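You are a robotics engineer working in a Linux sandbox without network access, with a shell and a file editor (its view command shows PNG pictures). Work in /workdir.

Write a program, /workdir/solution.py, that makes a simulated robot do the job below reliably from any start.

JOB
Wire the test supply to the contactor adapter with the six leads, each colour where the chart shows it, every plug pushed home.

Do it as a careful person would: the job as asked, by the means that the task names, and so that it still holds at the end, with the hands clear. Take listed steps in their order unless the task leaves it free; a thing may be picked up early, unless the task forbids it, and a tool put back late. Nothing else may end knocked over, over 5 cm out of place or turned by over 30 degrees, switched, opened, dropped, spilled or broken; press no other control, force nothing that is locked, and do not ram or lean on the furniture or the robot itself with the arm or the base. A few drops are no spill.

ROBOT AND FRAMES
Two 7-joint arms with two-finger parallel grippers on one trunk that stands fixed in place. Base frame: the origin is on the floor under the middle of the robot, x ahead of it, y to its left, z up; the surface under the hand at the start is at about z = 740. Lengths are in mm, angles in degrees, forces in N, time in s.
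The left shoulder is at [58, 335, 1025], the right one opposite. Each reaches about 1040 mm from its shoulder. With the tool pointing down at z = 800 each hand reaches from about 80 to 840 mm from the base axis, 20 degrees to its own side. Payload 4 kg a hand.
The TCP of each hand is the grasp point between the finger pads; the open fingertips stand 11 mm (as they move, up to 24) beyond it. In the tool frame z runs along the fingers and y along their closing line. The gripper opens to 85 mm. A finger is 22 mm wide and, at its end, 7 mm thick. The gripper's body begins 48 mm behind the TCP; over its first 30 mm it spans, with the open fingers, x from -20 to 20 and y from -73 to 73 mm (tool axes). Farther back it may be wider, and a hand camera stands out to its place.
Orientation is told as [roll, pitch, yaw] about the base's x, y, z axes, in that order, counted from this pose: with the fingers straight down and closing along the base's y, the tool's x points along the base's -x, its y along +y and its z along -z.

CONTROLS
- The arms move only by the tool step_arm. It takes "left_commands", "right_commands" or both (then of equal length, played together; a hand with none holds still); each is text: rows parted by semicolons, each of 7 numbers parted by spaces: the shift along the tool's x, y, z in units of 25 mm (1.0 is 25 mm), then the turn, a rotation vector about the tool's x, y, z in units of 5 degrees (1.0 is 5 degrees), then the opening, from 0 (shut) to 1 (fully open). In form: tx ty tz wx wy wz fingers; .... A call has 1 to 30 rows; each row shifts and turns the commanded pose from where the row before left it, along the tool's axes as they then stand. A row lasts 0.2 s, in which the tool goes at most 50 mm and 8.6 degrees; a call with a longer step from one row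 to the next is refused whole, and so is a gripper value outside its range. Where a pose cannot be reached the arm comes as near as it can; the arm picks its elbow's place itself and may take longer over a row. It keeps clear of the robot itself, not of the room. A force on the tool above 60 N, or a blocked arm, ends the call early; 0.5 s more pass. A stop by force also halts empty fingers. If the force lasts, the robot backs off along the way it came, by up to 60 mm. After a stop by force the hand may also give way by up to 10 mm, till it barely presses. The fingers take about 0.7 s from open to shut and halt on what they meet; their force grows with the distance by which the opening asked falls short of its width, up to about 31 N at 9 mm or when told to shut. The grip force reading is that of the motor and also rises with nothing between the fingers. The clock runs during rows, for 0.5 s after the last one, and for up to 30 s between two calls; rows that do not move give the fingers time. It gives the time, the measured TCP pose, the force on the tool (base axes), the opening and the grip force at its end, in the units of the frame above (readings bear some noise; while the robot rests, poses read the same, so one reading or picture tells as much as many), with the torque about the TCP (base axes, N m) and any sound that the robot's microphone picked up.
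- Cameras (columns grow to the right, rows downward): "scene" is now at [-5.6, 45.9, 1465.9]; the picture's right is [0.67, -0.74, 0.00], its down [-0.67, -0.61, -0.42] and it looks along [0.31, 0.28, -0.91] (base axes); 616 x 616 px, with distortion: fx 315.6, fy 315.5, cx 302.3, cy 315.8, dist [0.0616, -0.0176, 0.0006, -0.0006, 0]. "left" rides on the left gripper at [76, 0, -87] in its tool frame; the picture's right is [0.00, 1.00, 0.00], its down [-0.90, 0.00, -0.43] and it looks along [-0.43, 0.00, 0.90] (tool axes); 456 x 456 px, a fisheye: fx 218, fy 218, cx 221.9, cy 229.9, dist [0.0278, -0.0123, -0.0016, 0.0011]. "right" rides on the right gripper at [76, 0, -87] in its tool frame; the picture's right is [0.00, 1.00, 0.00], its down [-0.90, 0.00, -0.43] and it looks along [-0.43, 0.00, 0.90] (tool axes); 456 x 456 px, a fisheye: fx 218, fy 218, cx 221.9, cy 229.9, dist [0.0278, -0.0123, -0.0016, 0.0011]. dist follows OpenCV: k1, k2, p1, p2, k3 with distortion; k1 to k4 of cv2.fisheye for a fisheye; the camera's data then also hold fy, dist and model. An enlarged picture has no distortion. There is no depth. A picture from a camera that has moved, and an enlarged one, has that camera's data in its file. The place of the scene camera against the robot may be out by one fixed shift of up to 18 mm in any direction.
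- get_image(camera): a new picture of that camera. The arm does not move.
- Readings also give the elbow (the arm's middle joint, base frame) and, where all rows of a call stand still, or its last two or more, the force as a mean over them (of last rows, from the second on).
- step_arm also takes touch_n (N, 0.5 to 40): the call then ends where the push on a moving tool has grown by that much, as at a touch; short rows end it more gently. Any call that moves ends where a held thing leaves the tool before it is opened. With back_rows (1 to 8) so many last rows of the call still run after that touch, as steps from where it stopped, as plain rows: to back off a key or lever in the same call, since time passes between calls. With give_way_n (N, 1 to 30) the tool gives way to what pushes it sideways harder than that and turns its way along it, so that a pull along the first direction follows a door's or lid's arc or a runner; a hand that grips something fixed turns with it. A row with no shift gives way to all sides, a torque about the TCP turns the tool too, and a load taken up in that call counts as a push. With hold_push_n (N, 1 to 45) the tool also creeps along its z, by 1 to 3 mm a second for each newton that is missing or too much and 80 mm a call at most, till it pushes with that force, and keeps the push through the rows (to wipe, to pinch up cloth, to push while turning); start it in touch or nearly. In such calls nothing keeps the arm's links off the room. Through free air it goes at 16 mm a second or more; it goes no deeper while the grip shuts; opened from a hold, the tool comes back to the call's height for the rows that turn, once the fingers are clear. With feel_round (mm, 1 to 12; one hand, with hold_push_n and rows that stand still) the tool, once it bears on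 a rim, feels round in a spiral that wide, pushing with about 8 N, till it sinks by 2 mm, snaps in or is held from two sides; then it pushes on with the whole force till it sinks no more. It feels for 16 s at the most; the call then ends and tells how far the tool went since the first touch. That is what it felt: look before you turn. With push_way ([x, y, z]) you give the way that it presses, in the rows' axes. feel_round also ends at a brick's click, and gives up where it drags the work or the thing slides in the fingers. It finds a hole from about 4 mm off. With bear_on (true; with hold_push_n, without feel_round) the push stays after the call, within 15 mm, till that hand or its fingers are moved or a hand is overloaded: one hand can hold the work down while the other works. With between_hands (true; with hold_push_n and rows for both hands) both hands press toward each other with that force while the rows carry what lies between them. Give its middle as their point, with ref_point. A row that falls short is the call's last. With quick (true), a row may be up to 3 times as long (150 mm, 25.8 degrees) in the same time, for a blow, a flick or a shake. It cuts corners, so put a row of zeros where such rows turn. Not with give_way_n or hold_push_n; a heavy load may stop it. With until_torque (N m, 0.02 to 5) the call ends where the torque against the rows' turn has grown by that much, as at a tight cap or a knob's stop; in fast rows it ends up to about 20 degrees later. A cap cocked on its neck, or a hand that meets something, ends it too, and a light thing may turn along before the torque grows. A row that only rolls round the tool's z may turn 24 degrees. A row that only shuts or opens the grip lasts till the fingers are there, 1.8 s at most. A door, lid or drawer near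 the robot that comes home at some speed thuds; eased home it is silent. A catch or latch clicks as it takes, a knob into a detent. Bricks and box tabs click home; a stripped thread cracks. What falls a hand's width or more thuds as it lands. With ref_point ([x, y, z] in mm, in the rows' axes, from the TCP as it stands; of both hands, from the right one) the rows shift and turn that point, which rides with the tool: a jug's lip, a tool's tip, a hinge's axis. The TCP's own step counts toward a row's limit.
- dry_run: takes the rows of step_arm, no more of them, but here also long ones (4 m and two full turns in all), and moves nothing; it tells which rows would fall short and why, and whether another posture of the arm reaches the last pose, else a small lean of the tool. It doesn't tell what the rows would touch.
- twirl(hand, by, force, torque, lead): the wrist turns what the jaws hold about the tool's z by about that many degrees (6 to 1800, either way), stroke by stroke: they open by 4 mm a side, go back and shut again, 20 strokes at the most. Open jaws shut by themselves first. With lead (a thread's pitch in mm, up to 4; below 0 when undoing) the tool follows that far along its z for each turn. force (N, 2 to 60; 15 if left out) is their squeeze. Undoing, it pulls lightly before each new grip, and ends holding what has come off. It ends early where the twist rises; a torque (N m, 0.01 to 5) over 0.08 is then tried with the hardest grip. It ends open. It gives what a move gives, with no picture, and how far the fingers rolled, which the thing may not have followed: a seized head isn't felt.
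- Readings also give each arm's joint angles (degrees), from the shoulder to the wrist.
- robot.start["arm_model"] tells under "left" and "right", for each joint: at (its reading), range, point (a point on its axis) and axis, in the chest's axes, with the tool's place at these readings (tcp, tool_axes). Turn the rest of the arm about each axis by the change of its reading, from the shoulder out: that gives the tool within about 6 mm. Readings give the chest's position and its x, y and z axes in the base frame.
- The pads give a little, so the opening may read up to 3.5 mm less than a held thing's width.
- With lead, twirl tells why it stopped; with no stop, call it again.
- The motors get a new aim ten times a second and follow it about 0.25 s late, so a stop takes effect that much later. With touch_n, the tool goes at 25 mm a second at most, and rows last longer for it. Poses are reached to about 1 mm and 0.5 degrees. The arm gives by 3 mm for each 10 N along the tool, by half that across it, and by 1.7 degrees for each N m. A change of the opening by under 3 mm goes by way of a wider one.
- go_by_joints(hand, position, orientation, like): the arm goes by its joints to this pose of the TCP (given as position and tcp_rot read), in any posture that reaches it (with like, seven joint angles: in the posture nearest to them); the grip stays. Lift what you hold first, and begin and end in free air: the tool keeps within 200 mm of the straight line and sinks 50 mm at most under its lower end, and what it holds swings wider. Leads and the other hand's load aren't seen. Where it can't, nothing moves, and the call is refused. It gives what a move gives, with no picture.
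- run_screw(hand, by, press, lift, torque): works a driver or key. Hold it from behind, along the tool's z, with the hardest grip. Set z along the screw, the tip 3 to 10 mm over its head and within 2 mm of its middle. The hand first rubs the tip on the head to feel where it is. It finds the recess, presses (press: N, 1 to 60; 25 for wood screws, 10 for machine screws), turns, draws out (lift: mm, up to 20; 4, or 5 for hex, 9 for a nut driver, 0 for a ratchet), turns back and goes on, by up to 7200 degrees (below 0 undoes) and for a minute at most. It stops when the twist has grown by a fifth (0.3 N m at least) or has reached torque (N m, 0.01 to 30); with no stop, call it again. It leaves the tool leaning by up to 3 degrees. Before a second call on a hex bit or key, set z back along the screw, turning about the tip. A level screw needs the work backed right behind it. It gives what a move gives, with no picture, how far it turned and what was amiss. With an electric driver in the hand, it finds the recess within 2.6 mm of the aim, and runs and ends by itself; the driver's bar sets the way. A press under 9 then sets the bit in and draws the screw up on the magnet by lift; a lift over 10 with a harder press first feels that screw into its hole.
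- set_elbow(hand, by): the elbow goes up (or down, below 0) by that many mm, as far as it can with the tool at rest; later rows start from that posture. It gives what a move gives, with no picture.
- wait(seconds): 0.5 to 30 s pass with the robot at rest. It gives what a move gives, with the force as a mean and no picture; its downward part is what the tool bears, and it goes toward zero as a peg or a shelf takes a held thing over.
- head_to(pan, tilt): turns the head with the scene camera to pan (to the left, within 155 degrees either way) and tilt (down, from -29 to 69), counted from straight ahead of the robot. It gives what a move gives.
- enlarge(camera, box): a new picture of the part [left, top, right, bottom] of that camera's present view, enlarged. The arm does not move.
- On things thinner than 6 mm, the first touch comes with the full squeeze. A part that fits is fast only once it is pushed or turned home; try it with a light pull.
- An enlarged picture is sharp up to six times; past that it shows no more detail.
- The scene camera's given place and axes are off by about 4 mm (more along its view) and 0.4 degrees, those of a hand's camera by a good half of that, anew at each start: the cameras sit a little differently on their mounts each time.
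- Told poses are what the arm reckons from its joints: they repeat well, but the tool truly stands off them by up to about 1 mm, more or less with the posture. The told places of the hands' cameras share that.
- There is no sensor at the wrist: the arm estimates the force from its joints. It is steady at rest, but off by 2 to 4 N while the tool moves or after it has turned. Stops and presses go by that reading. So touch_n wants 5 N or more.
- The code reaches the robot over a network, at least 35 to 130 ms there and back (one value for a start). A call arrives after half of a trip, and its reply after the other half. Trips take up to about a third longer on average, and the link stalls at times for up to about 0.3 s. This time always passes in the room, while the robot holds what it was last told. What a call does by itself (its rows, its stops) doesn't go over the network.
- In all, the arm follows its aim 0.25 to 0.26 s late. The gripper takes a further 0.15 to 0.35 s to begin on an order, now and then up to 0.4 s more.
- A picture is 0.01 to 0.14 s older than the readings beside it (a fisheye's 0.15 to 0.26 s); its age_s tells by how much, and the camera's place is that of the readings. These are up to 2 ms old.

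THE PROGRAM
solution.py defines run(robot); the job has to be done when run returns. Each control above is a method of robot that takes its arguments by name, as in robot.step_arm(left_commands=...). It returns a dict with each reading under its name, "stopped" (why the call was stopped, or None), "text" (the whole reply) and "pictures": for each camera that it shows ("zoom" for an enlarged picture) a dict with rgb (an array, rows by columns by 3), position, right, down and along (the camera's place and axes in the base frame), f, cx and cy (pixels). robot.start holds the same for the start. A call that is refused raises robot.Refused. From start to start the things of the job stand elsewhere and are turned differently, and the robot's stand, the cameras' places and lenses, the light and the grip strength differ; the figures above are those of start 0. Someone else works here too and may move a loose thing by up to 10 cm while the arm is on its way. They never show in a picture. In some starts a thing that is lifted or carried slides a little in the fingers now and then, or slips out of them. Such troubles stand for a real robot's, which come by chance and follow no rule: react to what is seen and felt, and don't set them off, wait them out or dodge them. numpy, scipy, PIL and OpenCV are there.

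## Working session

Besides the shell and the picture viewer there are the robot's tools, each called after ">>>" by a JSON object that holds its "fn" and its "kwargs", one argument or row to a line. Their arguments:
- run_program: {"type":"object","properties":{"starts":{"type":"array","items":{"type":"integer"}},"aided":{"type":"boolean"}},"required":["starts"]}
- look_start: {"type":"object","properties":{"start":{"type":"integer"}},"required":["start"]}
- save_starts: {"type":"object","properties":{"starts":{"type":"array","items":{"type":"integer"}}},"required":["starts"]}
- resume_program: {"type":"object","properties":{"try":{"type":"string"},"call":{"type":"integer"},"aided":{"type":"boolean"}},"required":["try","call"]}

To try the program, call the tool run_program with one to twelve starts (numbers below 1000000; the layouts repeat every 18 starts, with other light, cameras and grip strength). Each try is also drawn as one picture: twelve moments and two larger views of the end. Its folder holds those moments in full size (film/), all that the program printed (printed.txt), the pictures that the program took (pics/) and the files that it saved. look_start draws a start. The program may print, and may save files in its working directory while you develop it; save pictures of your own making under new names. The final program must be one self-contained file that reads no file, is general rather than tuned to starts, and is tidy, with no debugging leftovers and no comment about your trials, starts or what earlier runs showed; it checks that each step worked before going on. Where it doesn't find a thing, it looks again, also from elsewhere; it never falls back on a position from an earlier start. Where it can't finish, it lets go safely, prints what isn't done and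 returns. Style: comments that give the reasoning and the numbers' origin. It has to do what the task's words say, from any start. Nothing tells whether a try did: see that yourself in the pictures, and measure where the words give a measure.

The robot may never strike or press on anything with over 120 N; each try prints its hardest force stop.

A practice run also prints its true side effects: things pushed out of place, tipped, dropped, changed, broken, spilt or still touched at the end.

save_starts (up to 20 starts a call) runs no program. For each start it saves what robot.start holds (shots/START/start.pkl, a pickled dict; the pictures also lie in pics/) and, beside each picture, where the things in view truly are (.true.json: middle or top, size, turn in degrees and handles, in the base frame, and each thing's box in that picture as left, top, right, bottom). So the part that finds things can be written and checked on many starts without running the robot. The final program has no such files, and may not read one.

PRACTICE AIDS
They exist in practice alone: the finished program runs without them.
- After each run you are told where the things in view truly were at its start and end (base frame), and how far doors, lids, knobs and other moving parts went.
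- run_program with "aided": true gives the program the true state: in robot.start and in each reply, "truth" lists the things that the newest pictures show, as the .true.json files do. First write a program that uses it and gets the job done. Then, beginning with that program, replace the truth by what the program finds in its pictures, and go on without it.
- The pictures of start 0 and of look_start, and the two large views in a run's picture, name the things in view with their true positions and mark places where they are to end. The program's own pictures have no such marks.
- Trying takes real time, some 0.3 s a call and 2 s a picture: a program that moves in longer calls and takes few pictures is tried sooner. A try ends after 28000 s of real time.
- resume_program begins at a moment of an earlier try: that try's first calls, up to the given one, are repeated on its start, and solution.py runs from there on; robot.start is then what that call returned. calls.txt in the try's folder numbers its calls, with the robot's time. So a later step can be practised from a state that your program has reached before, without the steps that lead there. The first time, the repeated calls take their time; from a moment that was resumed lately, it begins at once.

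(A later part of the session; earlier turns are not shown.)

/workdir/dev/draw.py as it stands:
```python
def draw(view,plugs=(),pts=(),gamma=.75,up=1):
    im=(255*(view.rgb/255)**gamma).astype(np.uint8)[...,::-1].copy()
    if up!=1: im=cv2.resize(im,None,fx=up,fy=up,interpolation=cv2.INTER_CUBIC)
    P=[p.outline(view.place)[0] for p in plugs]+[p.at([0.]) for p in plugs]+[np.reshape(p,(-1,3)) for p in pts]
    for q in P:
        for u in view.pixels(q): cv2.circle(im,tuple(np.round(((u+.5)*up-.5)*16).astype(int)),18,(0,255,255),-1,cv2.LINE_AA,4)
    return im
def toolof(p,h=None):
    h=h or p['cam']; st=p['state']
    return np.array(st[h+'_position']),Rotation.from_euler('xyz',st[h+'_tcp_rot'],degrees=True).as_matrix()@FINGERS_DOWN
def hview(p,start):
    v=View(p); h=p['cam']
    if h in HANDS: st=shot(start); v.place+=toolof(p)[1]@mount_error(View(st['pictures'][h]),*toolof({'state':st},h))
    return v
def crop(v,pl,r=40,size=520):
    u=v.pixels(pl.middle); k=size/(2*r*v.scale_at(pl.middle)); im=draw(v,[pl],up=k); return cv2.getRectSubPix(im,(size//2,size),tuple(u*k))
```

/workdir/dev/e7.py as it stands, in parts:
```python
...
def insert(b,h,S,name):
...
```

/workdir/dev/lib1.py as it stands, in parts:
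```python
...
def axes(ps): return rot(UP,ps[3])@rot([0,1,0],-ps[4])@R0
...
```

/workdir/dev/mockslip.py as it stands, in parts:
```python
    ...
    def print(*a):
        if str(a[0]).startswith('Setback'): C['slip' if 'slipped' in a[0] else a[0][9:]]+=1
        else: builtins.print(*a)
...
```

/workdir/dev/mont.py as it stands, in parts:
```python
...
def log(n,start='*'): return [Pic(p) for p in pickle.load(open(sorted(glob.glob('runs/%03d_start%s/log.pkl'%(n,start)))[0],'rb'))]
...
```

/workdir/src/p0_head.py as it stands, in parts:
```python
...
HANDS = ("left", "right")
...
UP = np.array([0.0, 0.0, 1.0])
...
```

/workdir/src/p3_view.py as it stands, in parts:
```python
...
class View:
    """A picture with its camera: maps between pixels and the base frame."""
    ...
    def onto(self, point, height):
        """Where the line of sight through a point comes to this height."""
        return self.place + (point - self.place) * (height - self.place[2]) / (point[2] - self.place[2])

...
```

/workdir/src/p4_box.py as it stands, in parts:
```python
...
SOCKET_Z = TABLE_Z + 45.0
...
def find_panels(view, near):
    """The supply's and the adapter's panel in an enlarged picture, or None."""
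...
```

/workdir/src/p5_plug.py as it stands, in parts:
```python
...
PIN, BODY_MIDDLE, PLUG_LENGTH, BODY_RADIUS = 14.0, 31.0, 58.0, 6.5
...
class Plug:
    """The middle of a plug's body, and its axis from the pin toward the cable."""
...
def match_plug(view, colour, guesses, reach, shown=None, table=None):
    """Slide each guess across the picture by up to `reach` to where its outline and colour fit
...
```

```bash
cd /workdir && cat src/p5_plug.py
```

```text
# --------------------------------------------------------------------------- plugs

# Each lead's colour as log(red / green), log(blue / green) and the log of its brightness
# against the light surfaces around it.
COLOURS = {"red": (0.88, -0.08, -0.65), "green": (-0.72, -0.49, -0.55), "blue": (-0.39, 0.49, -0.5),
           "brown": (0.28, -0.24, -0.7), "grey": (-0.02, 0.02, -0.2), "black": (-0.01, 0.0, -1.1)}
TABLE_TINT = (-0.14, -0.10)
# Along a plug from its tip: the pin ends at 14, the 13 mm thick body at 48, the sleeve at 58.
PIN, BODY_MIDDLE, PLUG_LENGTH, BODY_RADIUS = 14.0, 31.0, 58.0, 6.5


def _plug_outline():
    """Rows of (distance from the tip, radius, angle round the axis, taper).  Angles 0 and 180 are
    the flanks; points at other angles lie on the rim of an end face."""
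    rows = []
    for angle in (0, 180):
        rows += [(s, 1.8, angle, 0) for s in (3, 6, 9)]
        rows += [(s, BODY_RADIUS, angle, 0) for s in np.linspace(17, 44, 16)]
        rows += [(s, 5.0 + (48 - s) / 2, angle, -0.5) for s in (46, 47)]
        rows += [(s, 2.7 + (58 - s) * 0.11, angle, -0.11) for s in (50.5, 52.5, 54.5, 56.5)]
    rows += [(PIN, 5.2, -angle, 0) for angle in np.linspace(35, 145, 9)]
    rows += [(-0.3, 0.9, -angle, 0) for angle in (75, 90, 105)]
    rows += [(48, 5.0, angle, 0) for angle in (25, 31, 149, 155)]
    rows += [(PLUG_LENGTH, 2.7, angle, 0) for angle in (32, 148)]
    return np.array(rows, float)


PLUG_OUTLINE = _plug_outline()
ON_RIM = PLUG_OUTLINE[:, 2] % 180 != 0
# (distance from the tip, distance from the axis) of spots that show the plug's colour, and that do not
PLUG_INSIDE = np.array([(17, 3.5), (23, 4), (33, 3), (44, 3.5), (51, 1.5), (56, 0.5)])
PLUG_OUTSIDE = np.array([(9, 4), (19, 8.5), (31, 8.5), (43, 8.5), (52, 5.5), (58, 4.5)])


class Plug:
    """The middle of a plug's body, and its axis from the pin toward the cable."""

    def __init__(self, middle, axis):
        self.middle, self.axis = np.array(middle, float), unit(axis)

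    def at(self, from_tip):
        return self.middle + np.multiply.outer(np.subtract(from_tip, BODY_MIDDLE), self.axis)

    def covers(self, point):
        return np.linalg.norm(self.at(np.arange(PIN, PLUG_LENGTH)) - point, axis=1).min() < 10

    def seen_from(self, eye):
        """The line of sight, the way across the plug in the picture, and the way through it that
        points toward the cable in the picture."""
        sight = unit(self.middle - eye)
        across = unit(np.cross(self.axis, sight))
        return sight, across, np.cross(self.axis, across) * np.copysign(1, sight @ self.axis)

    def outline(self, eye):
        _, across, through = self.seen_from(eye)
        s, radius, angle, taper = (column[:, None] for column in PLUG_OUTLINE.T)
        centres = self.at(s[:, 0])
        through = through * np.sign(((centres - eye) @ self.axis) * ((self.middle - eye) @ self.axis))[:, None]
        cos, sin = np.cos(np.radians(angle)), np.sin(np.radians(angle))
        outward = cos * across + sin * through
        return centres + radius * outward, np.where(ON_RIM[:, None], cos * through - sin * across,
                                                    self.axis + taper * outward)


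def tints(log_colours, light):
    """Colours in the terms of COLOURS."""
    red, green, blue = np.moveaxis(log_colours, -1, 0)
    return np.stack([red - green, blue - green, (red + green + blue) / 3 - light], -1)


def unlikeness(tint, colour):
    """How far tints are from a lead's colour; shade and gloss vary a tint by about 1 on this scale."""
    wanted = np.array(COLOURS[colour])
    hue, strength = unit(wanted[:2]), np.linalg.norm(wanted[:2])
    off = tint - wanted
    return np.sqrt((off[..., :2] @ hue / (0.08 + 0.3 * strength)) ** 2
                   + (off[..., :2] @ [-hue[1], hue[0]] / (0.08 + 0.1 * strength)) ** 2 + (off[..., 2] / 0.55) ** 2)


def off_table(tint, table):
    """How sure it is (0 to 1) that tints are neither the table's nor a shadow on it."""
    apart = np.maximum(np.linalg.norm((tint - table)[..., :2], axis=-1) / 0.06, (table[2] - tint[..., 2]) / 0.6)
    return 1 - 1 / (1 + apart ** 4)


def likeness(tint, colour, table=None):
    """How sure it is (0 to 1) that tints are a lead's."""
    alike = 1 / (1 + (unlikeness(tint, colour) / 1.8) ** 4)
    return np.float32(alike if table is None else alike * off_table(tint, table))


def match_plug(view, colour, guesses, reach, shown=None, table=None):
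    """Slide each guess across the picture by up to `reach` to where its outline and colour fit
    best; gives (score, plug), the best first."""
    shown = np.ones(len(ON_RIM), bool) if shown is None else shown
    scale = view.scale_at(np.mean([guess.middle for guess in guesses], 0))
    shrink = min(1.0, 1.6 / scale)                   # 1.6 pixels a mm are enough here
    image = cv2.resize(view.log_colours(0.5 * scale), None, fx=shrink, fy=shrink)
    tint = tints(image, np.percentile(image.mean(2), 75))
    alike = cv2.blur(likeness(tint, colour, table), (3, 3))
    down, right = np.gradient(np.float32(tint * [2, 2, 1]), axis=(0, 1))
    edges = [np.tanh(np.linalg.norm(np.cos(a) * right + np.sin(a) * down, axis=2) / 0.06).astype(np.float32)
             for a in np.arange(8) * np.pi / 8]
    edges = [edges[k] - 0.5 * edges[k - 4] for k in range(8)]        # an edge the other way speaks against it
    half = int(reach * scale * shrink)

    def window(chart, uv):
        return cv2.getRectSubPix(chart, (2 * half + 1,) * 2, tuple((uv + 0.5) * shrink - 0.5))

    found = []
    for guess in guesses:
        uv, across = edge_lines(view, *guess.outline(view.place))
        ways = np.round(np.arctan2(across[:, 1], across[:, 0]) / (np.pi / 8)).astype(int) % 8
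        flank = np.array([1, -1])[:, None, None] * guess.seen_from(view.place)[1]
        inside, outside = (view.pixels(guess.at(spots[:, 0]) + spots[:, 1:] * flank).reshape(-1, 2)
                           for spots in (PLUG_INSIDE, PLUG_OUTSIDE))
        score = (np.mean([window(edges[k], p) for k, p in zip(ways[shown], uv[shown])], 0).clip(0)
                 * np.mean([window(alike, p) for p in inside], 0)
                 * (1 - 0.6 * np.mean([window(alike, p) for p in outside], 0)))
        row, column = np.unravel_index(score.argmax(), score.shape)
        slide = view.axes[:, :2] @ [column - half, row - half] / (shrink * view.scale_at(guess.middle))
        found.append((score[row, column], Plug(guess.middle + slide, guess.axis)))
    return sorted(found, key=lambda f: -f[0])


def fit_plug(view, matches, ways, leans, shown=None):
    """Refine matches and give the best with its merit, 1 for a flawless one.

    `ways` and `leans` are the likely changes of a plug's middle and of its axis.
    """
    shown = np.ones(len(ON_RIM), bool) if shown is None else shown
    fits = []
    for score, plug in matches:
        def changed(changes):
            return Plug(plug.middle + changes[:len(ways)] @ ways, plug.axis + changes[len(ways):] @ leans)

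        changes, support = fit_outline(view, lambda c: [part[shown] for part in changed(c).outline(view.place)],
                                       np.ones(len(ways) + len(leans)), (1.5, 1.0, 0.6, 0.4))
        fits.append((changed(changes), support * np.sqrt(score)))
    return max(fits, key=lambda fit: fit[1])


def find_hanging_plug(view, colour, expected, reach):
    """A plug that hangs pin down within `reach` of a point."""
    sight, across, through = Plug(expected, UP).seen_from(view.place)
    far = np.linalg.norm(expected - view.place)
    guesses = [Plug(expected + deeper * sight, UP + lean * across)
               for deeper in np.arange(-reach, reach + 1, 0.05 * far) for lean in np.arange(-0.3, 0.31, 0.06)]
    matches = match_plug(view, colour, guesses, reach)[:4]
    sight = unit(matches[0][1].middle - view.place)
    return fit_plug(view, matches, np.array([2 * across, 2 * UP, 8 * sight]), 0.05 * np.array([across, through]))


def find_held_plug(view, colour, expected):
    """The plug between a hand's pads, which keep its axis square to their closing line."""
    sight, across, through = expected.seen_from(view.place)
    # The plug dents the pads, so its flanks do not show where they touch.
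    shown = ON_RIM | (np.abs(PLUG_OUTLINE[:, 0] - 35) > 10)
    guesses = [Plug(expected.middle + deeper * sight, expected.axis) for deeper in np.arange(-21, 16, 3.0)]
    return fit_plug(view, match_plug(view, colour, guesses, 14, shown),
                    np.array([2 * across, 2 * expected.axis, 4 * sight]),
                    np.array([0.005 * across, 0.1 * through]), shown)


def plug_rise(view, colour, socket):
    """How far a plug stands above its seat in a socket, or None if it is not there."""
    seated = Plug(socket + (BODY_MIDDLE - PIN) * UP, UP)
    sight, across, _ = seated.seen_from(view.place)
    matches = match_plug(view, colour, [seated], 12)
    if matches[0][0] < 0.17:         # a plug behind cables still scores 0.3, an empty socket under 0.1
        return None
    plug, _ = fit_plug(view, matches, np.array([across, UP]), 0.02 * np.array([across]))
    return np.linalg.solve(np.column_stack([sight, across, UP]), plug.middle - seated.middle)[2]


def table_map(view, middle, reach):
    """A level grid about a point, its tints and the table's tint, which is the most common one."""
    grid = level_grid(middle, reach, 1.0)
    colours = view.sample(grid, view.log_colours(0.7 * view.scale_at(middle)))
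    tint = tints(colours, np.percentile(colours.mean(2), 75))
    some = tint[::5, ::5][view.shows(grid[::5, ::5]) & (tint[::5, ::5, 2] > -0.5)]
    # The boxes' grey can fill as much of a picture as the table, but is less green.
    greenish = some[np.abs(some[:, :2] - TABLE_TINT).max(1) < 0.08]
    return grid, tint, np.median(greenish, 0) if len(greenish) else np.array([*TABLE_TINT, 0])


def find_lying_plugs(view, colour, near, reach, height=TABLE_Z):
    """The plugs of one lead that lie within `reach` of a point, the clearest first (two at most).

    Each carries `clutter`: the share of the fingers' room beside it that something else takes up.
    """
    grid, tint, table = table_map(view, np.array([*near[:2], height + BODY_RADIUS]), reach)
    thick = cv2.blur(likeness(tint, colour, table) * view.shows(grid, 8), (9, 9))
    slim = thick - cv2.blur(thick, (41, 41))
    colours = view.log_colours()
    light = np.percentile(view.sample(grid[::5, ::5], colours).mean(2), 75)
    found = []
    for spot in peaks(slim, 14, 8):
        if slim[spot] < 0.3 or any(merit > 0.6 and plug.covers(grid[spot]) for merit, plug in found):
            continue
        guesses = [Plug(grid[spot], level(heading)) for heading in np.arange(0, 360, 7.5)]
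        matches = [(score, Plug(view.onto(plug.middle, grid[spot][2]), plug.axis))
                   for score, plug in match_plug(view, colour, guesses, 16, table=table)[:2]]
        if matches[0][0] < 0.2:
            continue
        plug, merit = fit_plug(view, matches, 2 * np.eye(3)[:2], 0.06 * np.cross([UP], matches[0][1].axis))
        merit = max(merit, matches[0][0] - 0.1)      # in a soft picture a grey plug has hardly a sharp edge
        strips = np.outer(np.arange(-21, 22), np.cross(UP, plug.axis))[:, None] + plug.at(np.arange(18, 45, 2))
        strips = tints(view.sample(strips, colours), light)
        own = np.median(strips[17:-17], (0, 1))
        if merit > 0.35 and min(COLOURS, key=lambda name: unlikeness(own, name)) == colour:
            plug.clutter = off_table(np.vstack([strips[:12], strips[-12:]]), table).mean()
            found.append((merit, plug))
    found = [plug for _, plug in sorted(found, key=lambda f: -f[0])]
    return found[:1] + [plug for plug in found[1:] if not found[0].covers(plug.middle)][:1]


def read_chart(view, bench):
    """The colour of each socket's disc on the chart, {hand: six colours}, or None.

    The chart shows both boxes from above, so its two rows of six discs are the two rows of sockets.
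    """
    flat = level_grid(np.zeros(3), 280, 1.0)[130:-130]
    grid = bench.chart_foot - flat[..., :1] * bench.axes[1] + (150 - flat[..., 1:2]) * bench.chart_up
    colours = view.sample(grid, view.log_colours())
    spokes = level(np.arange(0, 360, 15.0))[:, :2]
    # A disc is about 30 mm across; its lettering and its wire spoil the contrast on a few spokes.
    discs = np.max([np.sort([(moved(colours, (radius + 2.5) * spoke) - moved(colours, (radius - 2) * spoke)).mean(2)
                             for spoke in spokes], 0)[4] for radius in (13, 14.5, 16)], 0)
    spots = np.array(peaks(discs, 30, 12))
    if discs[tuple(spots.T)].min() < 0.08:
        return None
    rows = spots[spots[:, 0].argsort()].reshape(2, 6, 2)
    rows = np.take_along_axis(rows, rows[..., 1:].argsort(1), 1)
    if np.ptp(rows[..., 0], axis=1).max() > 50 or np.ptp(rows[0, :, 1] - rows[1, :, 1]) > 30:
        return None
    wiring = {}
    for hand, box in zip(HANDS, (rows[:, :3], rows[:, 3:])):
        seen = []
        for spot in box.reshape(-1, 2):
            ink, paper = (np.median(colours[tuple(np.clip(np.round(spot + radius * spokes).astype(int), 0,
                                                          np.array(discs.shape) - 1).T)], 0) for radius in (11.5, 20))
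            seen.append(tints(ink - paper, 0))
        cost = np.array([[unlikeness(tint, colour) for colour in COLOURS] for tint in seen])
        pairs = optimize.linear_sum_assignment(cost)       # each box takes each colour once
        if cost[pairs].max() > 3:
            return None
        wiring[hand] = [list(COLOURS)[i] for i in pairs[1]]
    return wiring
```

```bash
cd /workdir && python3 dev/mont.py 25_14 "[99,100,101,102]" 2 640
```

```text
(no output)
```

View /workdir/tmp/a.png

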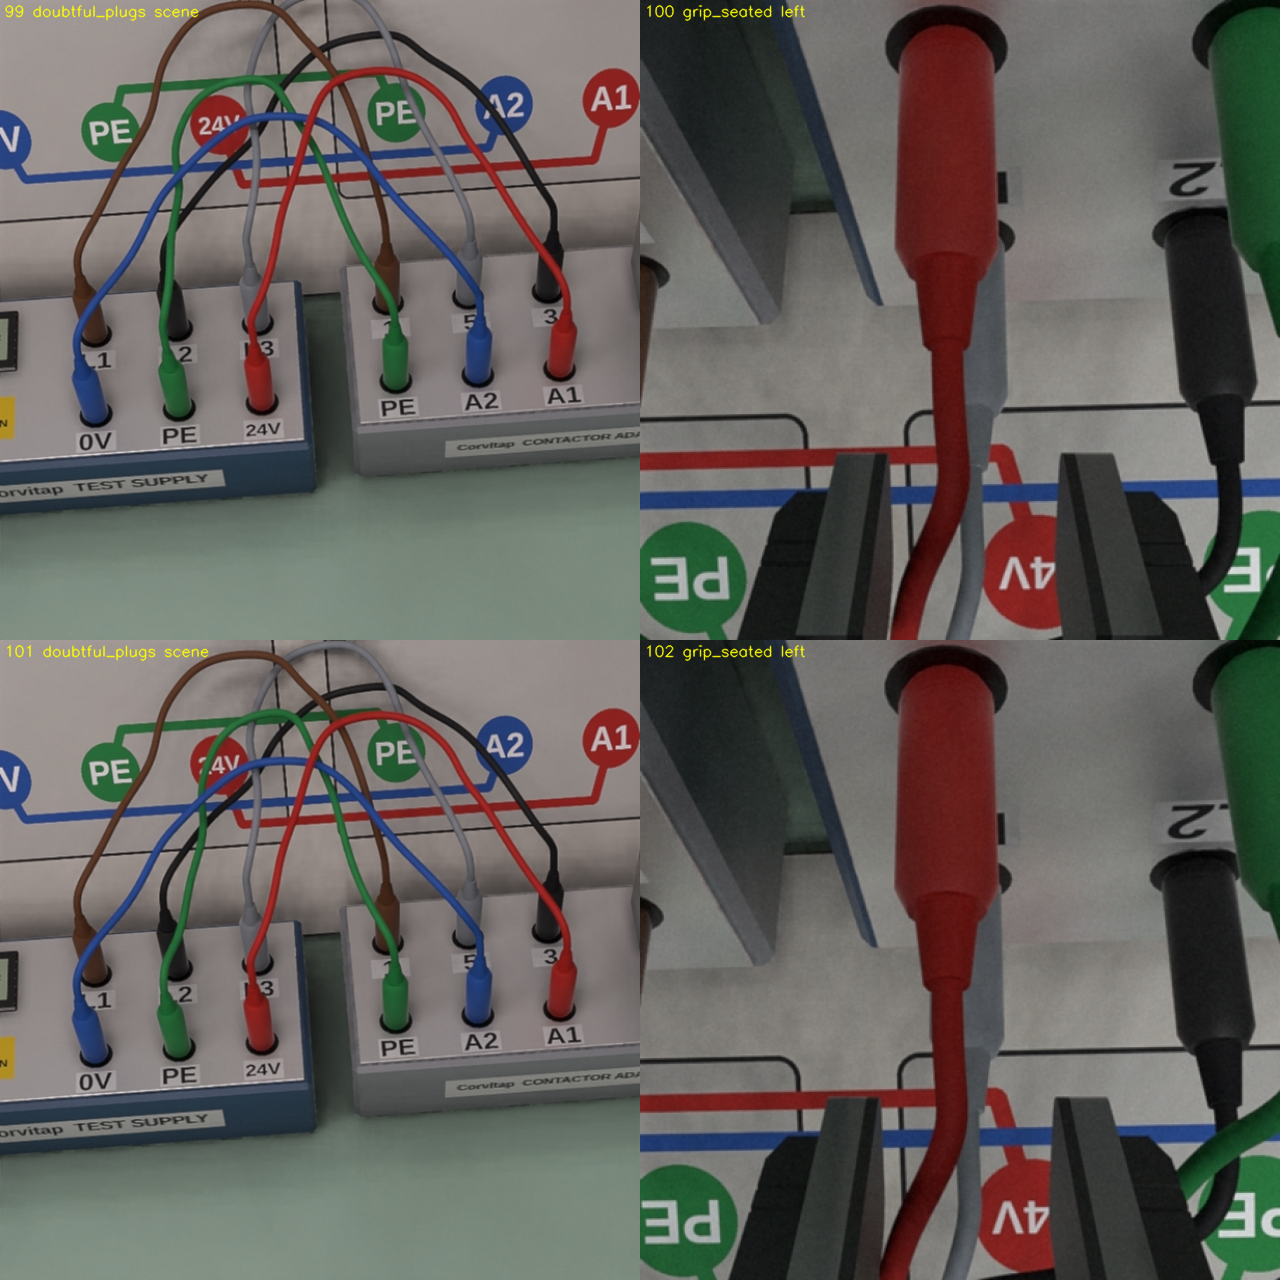

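```bash
cd /workdir && cat dev/env.py dev/ed.py dev/spy.py; cat src/p3_view.py | sed -n 1,163p
```

```text
import pickle,time,glob,json,sys
for f in sorted(glob.glob('src/p*.py')): exec(compile(open(f).read(),f,'exec'))
sys.path.insert(0,'dev')
from mont import mont,log
np.set_printoptions(precision=1,suppress=True,linewidth=220)
def shot(s): return pickle.load(open(f'shots/{s}/start.pkl','rb'))
exec(open('dev/draw.py').read())
def sub(f,a,b):
    import glob
    f=f if '/' in f else glob.glob(f'src/{f}*.py')[0]
    s=open(f).read(); assert s.count(a)==1,(f,s.count(a),a); open(f,'w').write(s.replace(a,b))
def between(f,a,z,b):
    """replace from a up to (not including) z"""
    import glob
    f=f if '/' in f else glob.glob(f'src/{f}*.py')[0]
    s=open(f).read(); assert s.count(a)==1,(f,s.count(a),a); i=s.index(a); j=s.index(z,i+len(a)) if z else len(s); open(f,'w').write(s[:i]+b+s[j:])
import pickle,time,sys
class Spy:
    """development only: logs calls and pictures"""
    def __init__(s,robot,verbose=True):
        s.r=robot; s.start=robot.start; s.Refused=robot.Refused; s.log=[]; s.t0=time.time(); s.last=robot.start; s.truth=robot.start.get('truth'); s.f=open('trace.txt','w'); s.n=0; s.verbose=verbose
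    def __getattr__(s,name):
        def call(**kw):
            fr=sys._getframe(1); tags=[]
            while fr and len(tags)<2:
                if fr.f_code.co_name not in('play','glide','zoom','snap','<genexpr>','<listcomp>','call'): tags.append(fr.f_code.co_name)
                fr=fr.f_back
            s.n+=1
            try: r=getattr(s.r,name)(**kw)
            except s.Refused as e:
                s.n-=1; s.say(f'   REFUSED {name} {tags} { {k:np.round(v).tolist() if isinstance(v,list) else str(v)[:50] for k,v in kw.items()} } {e}',False); raise
            s.truth=r.get('truth',s.truth)
            line=f"#{s.n} [{time.time()-s.t0:.0f}|{r.get('time',s.last['time'])}] {name[:5]} {'<'.join(tags)}"
            if 'left_position' in r:
                s.last=r
                for h in('left','right'):
                    if h+'_commands' in kw or kw.get('hand')==h:
                        line+=f" | {h[0]} {r[h+'_position']} {np.round(r[h+'_tcp_rot'][1:]).astype(int).tolist()} F{r[h+'_force']} w{r[h+'_gripper_width']} q{np.round(r[h+'_joint angles']).astype(int).tolist()}".replace(', ',',')
                known=('time','left_','right_','chest','head','left joints allow','right joints allow')
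                line+=''.join(' !! '+l[:160] for l in r['text'].split('\n') if not l.startswith(known))
            for c,p in r.get('pictures',{}).items():
                p=dict(p); p.update(tag=tags[0],cam=kw.get('camera'),truth=r.get('truth'),state={k:v for k,v in s.last.items() if k not in('pictures','text','truth','arm_model')}); line+=f' pic{len(s.log)}'
                p['png']=cv2.imencode('.png',p.pop('rgb'))[1]; s.log.append(p)
            s.say(line,s.verbose); return r
        return call
    def say(s,line,show=True):
        print(line,file=s.f,flush=True)
        if show: print(line)
    def plugs(s,name): return [t for t in s.truth or [] if t['name']==name+' plug']
    def tr(s,name): s.say('     '+str([(t['centre'],t.get('tilt')) for t in s.plugs(name)]),s.verbose)
    def save(s): pickle.dump(s.log,open('log.pkl','wb'))
# --------------------------------------------------------------------------- pictures

class View:
    """A picture with its camera: maps between pixels and the base frame."""

    def __init__(self, picture):
        self.rgb = picture["rgb"]
        self.place = np.array(picture["position"], float)
        self.axes = np.column_stack([picture["right"], picture["down"], picture["along"]])
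        self.focal = np.array([picture["f"], picture.get("fy", picture["f"])])
        self.centre = np.array([picture["cx"], picture["cy"]])
        self.lens, self.dist = picture.get("model"), picture.get("dist")

    def pixels(self, points):
        c = (np.asarray(points, float) - self.place) @ self.axes
        x, y, z = c[..., 0], c[..., 1], c[..., 2]
        k = self.dist
        if self.lens == "fisheye":
            r = np.hypot(x, y) + 1e-9
            t = np.arctan2(r, z)
            scale = t * (1 + k[0] * t ** 2 + k[1] * t ** 4 + k[2] * t ** 6 + k[3] * t ** 8) / r
            x, y = x * scale, y * scale
        else:
            x, y = x / np.maximum(z, 1e-3), y / np.maximum(z, 1e-3)
            if k is not None:
                r2 = np.minimum(x * x + y * y, 4.0)      # the polynomial folds back beyond the corners
                scale = 1 + k[0] * r2 + k[1] * r2 ** 2 + k[4] * r2 ** 3
                x, y = (x * scale + 2 * k[2] * x * y + k[3] * (r2 + 2 * x * x),
                        y * scale + k[2] * (r2 + 2 * y * y) + 2 * k[3] * x * y)
        return np.stack([x, y], -1) * self.focal + self.centre

    def shows(self, points, margin=2):
        uv = self.pixels(points)
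        return ((uv > margin) & (uv < np.array(self.rgb.shape[1::-1]) - 1 - margin)).all(-1)

    def sample(self, points, image=None):
        """The colour (or that of another image of the same size) at points of the base frame."""
        image = self.rgb.astype(np.float32) if image is None else image
        uv = self.pixels(points).astype(np.float32)
        flat = uv.reshape(-1, 2)
        padded = np.zeros((-(-len(flat) // 1024) * 1024, 2), np.float32)     # remap wants a modest 2-D map
        padded[:len(flat)] = flat
        found = cv2.remap(image, padded.reshape(-1, 1024, 2), None, cv2.INTER_LINEAR,
                          borderMode=cv2.BORDER_REPLICATE)
        return found.reshape(len(padded), -1)[:len(flat)].reshape(*uv.shape[:-1], *image.shape[2:])

    def smooth(self):
        return cv2.GaussianBlur(self.rgb.astype(np.float32), (0, 0), 0.8)

    def vivid(self):
        """The picture with its hues made stronger: a grey plug differs from the table in little else."""
        return self.smooth + 3 * cv2.GaussianBlur(self.smooth - self.smooth.mean(2, keepdims=True), (0, 0), 0.6)

    def log_colours(self, blur=0.8):
        """Logarithms of the colours: their differences do not depend on light or colour cast."""
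        return np.log(cv2.GaussianBlur(self.rgb.astype(np.float32), (0, 0), blur) + 12)

    def onto(self, point, height):
        """Where the line of sight through a point comes to this height."""
        return self.place + (point - self.place) * (height - self.place[2]) / (point[2] - self.place[2])

    def scale_at(self, point):
        """Pixels per mm."""
        return self.focal[0] / ((point - self.place) @ self.axes[:, 2])


def level_grid(centre, reach, step):
    """Points of a level square about a centre, as an array of rows and columns."""
    offsets = np.arange(-reach, reach + step / 2, step)
    x, y = np.meshgrid(offsets, offsets)
    return np.stack([x, y, np.zeros_like(x)], -1) + centre


def peaks(score, apart, count):
    """(row, column) of the highest spots of a map that lie some cells apart."""
    score, found = score.astype(float), []
    for _ in range(count):
        r, c = np.unravel_index(score.argmax(), score.shape)
        found.append((r, c))
        score[max(0, r - apart):r + apart + 1, max(0, c - apart):c + apart + 1] = -np.inf
    return found


def moved(image, by):
    """The image sampled at each pixel plus an offset (columns, rows)."""
    return cv2.warpAffine(image, np.float32([[1, 0, -by[0]], [0, 1, -by[1]]]), image.shape[1::-1],
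                          borderMode=cv2.BORDER_REPLICATE)


def edge_lines(view, points, tangents):
    """Where points of an outline lie in a picture, and the unit vectors across the outline there."""
    uv = view.pixels(points)
    along = unit(view.pixels(points + 0.1 * tangents) - uv)
    return uv, along[:, ::-1] * [1, -1]


def fit_outline(view, outline, spread, reaches, dark_left=False):
    """Pull a model's outline onto the edges of a picture.

    outline(changes) gives points and tangents; `spread` is how large each change is likely to
    be, and `reaches` how far (mm) edges are sought in each round; with dark_left only those count
    that are darker left of the tangent.  Gives the changes and the share of the outline on edges.
    """
    image = view.smooth if dark_left else view.vivid
    spread = np.array(spread, float)
    changes = np.zeros(len(spread))
    scale = view.scale_at(outline(changes)[0].mean(0))
    for reach in reaches:
        uv, across = edge_lines(view, *outline(changes))
        span = max(2.0, reach * scale)
        steps = np.arange(-np.ceil(span) - 2, np.ceil(span) + 2.1, 0.5)
        spots = uv[:, None] + steps[:, None] * across[:, None]
        profile = np.mean([cv2.remap(image, np.float32(spots + k * across[:, None, ::-1] * [1, -1]), None,
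                                     cv2.INTER_LINEAR, borderMode=cv2.BORDER_REPLICATE) for k in (-1, 0, 1)], 0)
        slope = profile[:, 4:] - profile[:, :-4]
        slope = np.linalg.norm(np.minimum(slope, 0) if dark_left else slope, axis=2)
        slope /= profile.mean((1, 2))[:, None] + 20
        before, here, after, steps = slope[:, :-2], slope[:, 1:-1], slope[:, 2:], steps[3:-3]
        merit = np.tanh(here / 0.25) * np.exp(-(steps / span) ** 2) * (here > before) * (here >= after)
        pick = np.arange(len(uv)), merit.argmax(1)
        before, here, after = before[pick], here[pick], after[pick]
        offset = steps[pick[1]] + 0.25 * np.clip((after - before) / (2 * here - before - after + 1e-9), -1, 1)
        edges = uv + offset[:, None] * across
        clear = np.tanh(here / 0.15) ** 2 * (merit[pick] > 0) * view.shows(outline(changes)[0])

        def misses(c):
            return np.sum((view.pixels(outline(c)[0]) - edges) * across, 1)

        slopes = np.column_stack([misses(changes + 0.01 * c) + offset for c in np.diag(spread)]) * 100
        step = np.zeros(len(spread))
        for tolerance in (span, span / 2, span / 3, span / 3):
            # Edges are good to about half a pixel; far-off ones belong to something else.
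            weight = clear / (1 + ((slopes @ step - offset) / tolerance) ** 2) ** 2 / 0.5 ** 2
            step = np.linalg.solve(slopes.T * weight @ slopes + np.eye(len(spread)),
                                   slopes.T * weight @ offset - changes / spread)
        changes += step * spread
    return changes, np.mean(clear * (np.abs(misses(changes)) < max(1.0, 0.25 * scale)))


def mount_error(view, tcp, axes):
    """How far (tool frame) a hand's camera truly sits from its told place, judged by where it
    sees its own fully open pads; zeros if they do not show clearly."""
    points, tangents = [], []
    for side in (1, -1):
        # A pad's outline against the room: its far edge, its end and its rounded near corner.
        corners = np.array([(-11, 42.7, -26), (-11, 42.7, 11), (9, 42.7, 11), (9, 49.2, 11)])
        for a, b in zip(corners * [1, side, 1], corners[1:] * [1, side, 1]):
            points += list(np.linspace(a, b, 14)[3:-3])
            tangents += [side * unit(a - b)] * 8
    points, tangents = tcp + np.array(points) @ axes.T, np.array(tangents) @ axes.T
    inward = unit(np.cross(tangents, points - view.place))
    errors = np.array(list(itertools.product(np.arange(-9, 9.1, 1.5), repeat=3)))
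    spots = points - (errors @ axes.T)[:, None]
    light = view.log_colours().mean(2)
    contrast = np.tanh(view.sample(spots - inward, light) - view.sample(spots + inward, light))
    rough = errors[contrast.mean(1).argmax()]
    change, support = fit_outline(view, lambda c: (points - axes @ (rough + c), tangents), (2, 2, 2),
                                  (1.5, 1.0, 1.0), dark_left=True)
    return (rough + change) * (support > 0.6)
```

```bash
cd /workdir && cat src/p4_box.py
```

```text
# --------------------------------------------------------------------------- boxes and chart

# Both boxes are 220 x 100 x 45 with two rows of three sockets, each in a black ring.
SOCKET_Z = TABLE_Z + 45.0
RING_INNER, RING_OUTER = 5.0, 8.5
# (toward the chart, to the left) from the middle of a box's sockets, in the chart's reading order
SOCKET_GRID = np.array([(back, left) for back in (25.0, -25.0) for left in (42.0, 0.0, -42.0)])


class Panel:
    """One box's field of sockets; its heading points from the front of the bench to the chart."""

    def __init__(self, middle, heading):
        self.middle, self.heading = np.array(middle, float), heading
        self.axes = np.array([level(heading), level(heading + 90), UP])
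        self.sockets = self.middle + SOCKET_GRID @ self.axes[:2]

    def point(self, back, left, up=0.0):
        return self.middle + np.array([back, left, up]) @ self.axes

    def local(self, points):
        return (points - self.middle) @ self.axes.T


def block_gap(points, radii, low, high):
    """The gap between balls and a block with these corners; below 0 where they overlap."""
    beyond = np.maximum(np.array(low) - points, points - np.array(high))
    return (np.linalg.norm(beyond.clip(0), axis=-1) + beyond.max(-1).clip(None, 0) - radii).min(-1)


class Bench(Panel):
    """Both boxes, in a frame midway between them.  The left hand serves the supply, the right one
    the adapter."""

    def __init__(self, panels):
        super().__init__(np.mean([p.middle for p in panels], 0), np.mean([p.heading for p in panels]))
        self.panels = dict(zip(HANDS, panels))
        # The chart stands behind the boxes and leans back by 22 degrees.
        self.chart_foot = self.point(105, 0, -45)
        self.chart_up = unit(UP + 0.4 * self.axes[0])

    def gap(self, balls, filled=()):
        """The gap between balls and the table, boxes, contactor, chart and the plugs in `filled`."""
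        points, radii = balls[..., :3], balls[..., 3]
        supply, adapter = (self.panels[hand].local(points) for hand in HANDS)
        chart = (points - self.chart_foot) @ np.column_stack(
            [np.cross(self.axes[1], self.chart_up), self.axes[1], self.chart_up])
        gaps = [(points[..., 2] - radii - TABLE_Z).min(-1),
                block_gap(supply, radii, (-50, -67, -45), (50, 153, 0)),
                block_gap(adapter, radii, (-50, -153, -45), (50, 67, 0)),
                block_gap(adapter, radii, (-39, -144, 0), (39, -92, 50)),          # contactor
                block_gap(adapter, radii, (-22, -144, 0), (22, -92, 74)),          # its cap
                block_gap(chart, radii, (0, -1500, 0), (300, 1500, 330))]          # other charts stand in line
        return np.min(gaps + [self.plug_gap(balls, *socket) for socket in filled], 0)

    def plug_gap(self, balls, hand, index):
        """The gap to a seated plug with the stiff first piece of its cable."""
        socket = self.panels[hand].sockets[index]
        return gap_between(balls, np.vstack([rod(socket + 6 * UP, socket + 30 * UP, 7, 4),
                                             rod(socket + 40 * UP, socket + 64 * UP, 3, 5)]))


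def match_panels(response, grid, count, spare=0):
    """The best places for the socket pattern in a map of how socket-like each spot is.

    A place scores as its worst socket, after leaving out `spare` that may be hidden.
    """
    step = grid[0, 1, 0] - grid[0, 0, 0]
    headings = np.arange(-90, 90, 3.0)
    best, best_heading = np.full(response.shape, -np.inf), np.zeros(response.shape)
    for heading in headings:
        spots = np.sort([moved(response, s[:2] / step) for s in Panel(np.zeros(3), heading).sockets], 0)
        score = 0.7 * spots[spare] + 0.3 * spots.mean(0)
        best_heading[score > best] = heading
        best = np.maximum(best, score)
    return [(best[r, c], Panel(grid[r, c], best_heading[r, c])) for r, c in peaks(best, int(75 / step), count)]


def spot_panels(view):
    """Likely places of a panel in a wide picture, where a socket is only a dark dot."""
    grid = level_grid([600, 0, SOCKET_Z], 720, 3.0)[:, 90:-60]
    light = view.sample(grid, view.log_colours(0.3)).mean(2)
    dot = cv2.GaussianBlur(light, (0, 0), 1.0)
    around = [moved(dot, 6 * level(a)[:2]) for a in np.arange(0, 360, 45.0)]
    response = np.where(view.shows(grid), np.sort(around, 0)[2] - dot, 0)
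    return [panel for _, panel in match_panels(np.tanh(response / 0.3).astype(np.float32), grid, 6)]


def ring_likeness(view, grid):
    """How well the socket's ring pattern fits at each spot of a level grid (a correlation, up to 1)."""
    step = grid[0, 1, 0] - grid[0, 0, 0]
    half = int(round(11 / step))
    r = np.linalg.norm(level_grid(np.zeros(3), half * step, step), axis=2)

    def inside(radius):
        return np.clip((radius - r) / (1.5 * step) + 0.5, 0, 1)

    pattern = 1 - inside(RING_OUTER) + 0.8 * (inside(RING_INNER) - inside(2.3))
    light = view.sample(grid).mean(2)
    light = cv2.copyMakeBorder(light, half, half, half, half, cv2.BORDER_REPLICATE)
    fit = cv2.matchTemplate(light, pattern.astype(np.float32), cv2.TM_CCOEFF_NORMED)
    return np.where(view.shows(grid), fit, 0).astype(np.float32)


def find_panels(view, near):
    """The supply's and the adapter's panel in an enlarged picture, or None."""
    grid = level_grid(near, 260, 1.0)
    likeness = ring_likeness(view, grid)
    found = match_panels(cv2.dilate(likeness, np.ones((3, 3))), grid, 2)
    if min(score for score, _ in found) < 0.45:
        return None
    a, b = (panel for _, panel in found)
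    if not 130 < np.linalg.norm(a.middle - b.middle) < 260:
        return None
    panels = []
    for panel in (a, b):
        # The robot stands in front of the bench, so "toward the chart" is away from it.
        panel = Panel(panel.middle, wrapped(panel.heading + 180 * (level(panel.heading) @ panel.middle < 0)))
        rings = []
        for socket in panel.sockets:
            patch = level_grid(socket, 15, 0.5)
            rings.append(patch[tuple(peaks(ring_likeness(view, patch), 9, 1)[0])])
        offsets = panel.local(np.array(rings))[:, :2]
        twist = np.angle(np.sum((offsets @ [1, 1j]) * (SOCKET_GRID @ [1, -1j])), deg=True)
        panels.append(Panel(np.mean(rings, 0), panel.heading + twist))
    return sorted(panels, key=lambda panel: -panel.middle @ panels[0].axes[1])


def fit_panel(view, panel, reach):
    """A panel as a hand's camera sees it, from the rings that show within `reach` of where they
    should; gives it with the number of rings' worth of outline that was found.

    Its height is left free, so that the error in the camera's place goes wholly into the result
    and cancels against that in a plug seen by the same camera.
    """
    seen = view.shows(panel.sockets, 10)
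    if not seen.any():
        return panel, 0.0
    shifts = level_grid(np.zeros(3), reach + 12, 1.0)
    score = sum(cv2.GaussianBlur(ring_likeness(view, shifts + socket).clip(0) ** 2, (0, 0), 1.0)
                for socket in panel.sockets[seen])
    start = panel.middle + shifts[12:-12, 12:-12][tuple(peaks(score[12:-12, 12:-12], 1, 1)[0])]
    ways = np.array([*panel.axes[:2], unit(panel.sockets[seen].mean(0) - view.place)])
    spokes = level(np.arange(0, 360, 12.0))

    def changed(changes):
        return Panel(start + changes[:3] @ ways, panel.heading + changes[3])

    def rings(changes):
        points = changed(changes).sockets[seen, None] + np.vstack([RING_OUTER * spokes, RING_INNER * spokes])
        return points.reshape(-1, 3), np.tile(np.cross(UP, np.vstack([spokes, -spokes])), (seen.sum(), 1))

    changes, support = fit_outline(view, rings, (2, 2, 4, 1), (1.6, 1.2, 0.7, 0.4), dark_left=True)
    return changed(changes), support * seen.sum()
```

```bash
cd /workdir && cat > dev/a18.py <<'E'
exec(open('dev/env.py').read())
def scores(view, colour, socket):
    rises=np.arange(0,15,2.0)
    guesses=[Plug(socket + (BODY_MIDDLE - PIN+r) * UP, UP) for r in rises]
    return np.array([match_plug(view,colour,[g],2)[0][0] for g in guesses])
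W={'left':'brown black grey blue green red'.split(),'right':'brown grey black green blue red'.split()}
np.set_printoptions(precision=2)
for n,s in eval(sys.argv[1]):
    L=log(n,s)
    v=View([p for p in L if p['tag']=='survey'][0])
    near=v.onto(v.place+v.axes[:,2],SOCKET_Z)
    P=dict(zip(HANDS,find_panels(v,near)))
    for p in [p for p in L if p['tag']=='doubtful_plugs'][:2]:
        v=View(p); out=[];o2=[];o3=[]
        for h in HANDS:
            for i in range(6):
                a=scores(v,W[h][i],P[h].sockets[i]); b=scores(v,W[h][i],P[h].sockets[i]-5*UP)
                out.append(a[0]); o2.append(a[0]/a.max()); o3.append(b[0]/b.max())
        print(n,s,'seated',np.array(out)); print('    ratio',np.array(o2)); print('   if +5 ',np.array(o3))
E
python3 dev/a18.py "[(22,2),(23,12),(25,3),(25,14)]"
```

```text
Traceback (most recent call last):
  File "/workdir/dev/a18.py", line 12, in <module>
    P=dict(zip(HANDS,find_panels(v,near)))
           ~~~^^^^^^^^^^^^^^^^^^^^^^^^^^^
TypeError: 'NoneType' object is not iterable
```

```bash
cd /workdir && sed -i 's|near=v.onto(v.place+v.axes\[:,2\],SOCKET_Z)|near=v.onto(v.place+v.axes@[*((np.array(v.rgb.shape[:2])/2-v.centre)/v.focal),1],SOCKET_Z)|' dev/a18.py && python3 dev/a18.py "[(22,2),(23,12),(25,3),(25,14)]"; python3 -c "
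import sys; sys.path.insert(0,'dev')
from mont import *
L=log(22,2); print([(p['tag'],p['cam']) for p in L[:5]])"
```

```text
23 12 seated [0.46 0.43 0.27 0.55 0.53 0.53 0.46 0.29 0.39 0.47 0.51 0.51]
    ratio [1.   0.99 1.   0.99 0.99 1.   1.   1.   1.   0.99 1.   0.99]
   if +5  [0.99 0.84 0.89 0.89 0.92 0.92 0.8  0.8  0.88 0.93 0.92 0.97]
25 3 seated [0.36 0.39 0.29 0.51 0.51 0.51 0.34 0.26 0.39 0.53 0.53 0.46]
    ratio [1.   0.98 1.   1.   1.   0.99 0.99 1.   1.   1.   1.   1.  ]
   if +5  [0.97 0.91 0.89 0.91 0.91 0.95 0.82 0.98 0.92 0.98 0.99 0.97]
25 14 seated [0.31 0.16 0.24 0.55 0.49 0.46 0.33 0.25 0.27 0.56 0.56 0.46]
    ratio [0.99 0.99 1.   1.   0.99 1.   0.97 0.99 1.   1.   1.   1.  ]
   if +5  [0.95 1.   0.87 0.96 0.96 0.98 0.93 0.88 0.97 0.97 0.95 0.95]
25 14 seated [0.31 0.26 0.23 0.55 0.52 0.46 0.34 0.24 0.26 0.56 0.55 0.46]
    ratio [0.99 0.99 0.99 0.99 1.   0.99 0.99 1.   1.   1.   1.   1.  ]
   if +5  [0.94 0.9  0.84 0.95 0.98 0.96 0.93 0.89 1.   0.97 0.95 0.95]
[('survey', 'scene'), ('survey', 'scene'), ('find_lead', 'scene'), ('find_lead', 'scene'), ('pick_up', 'right')]
```

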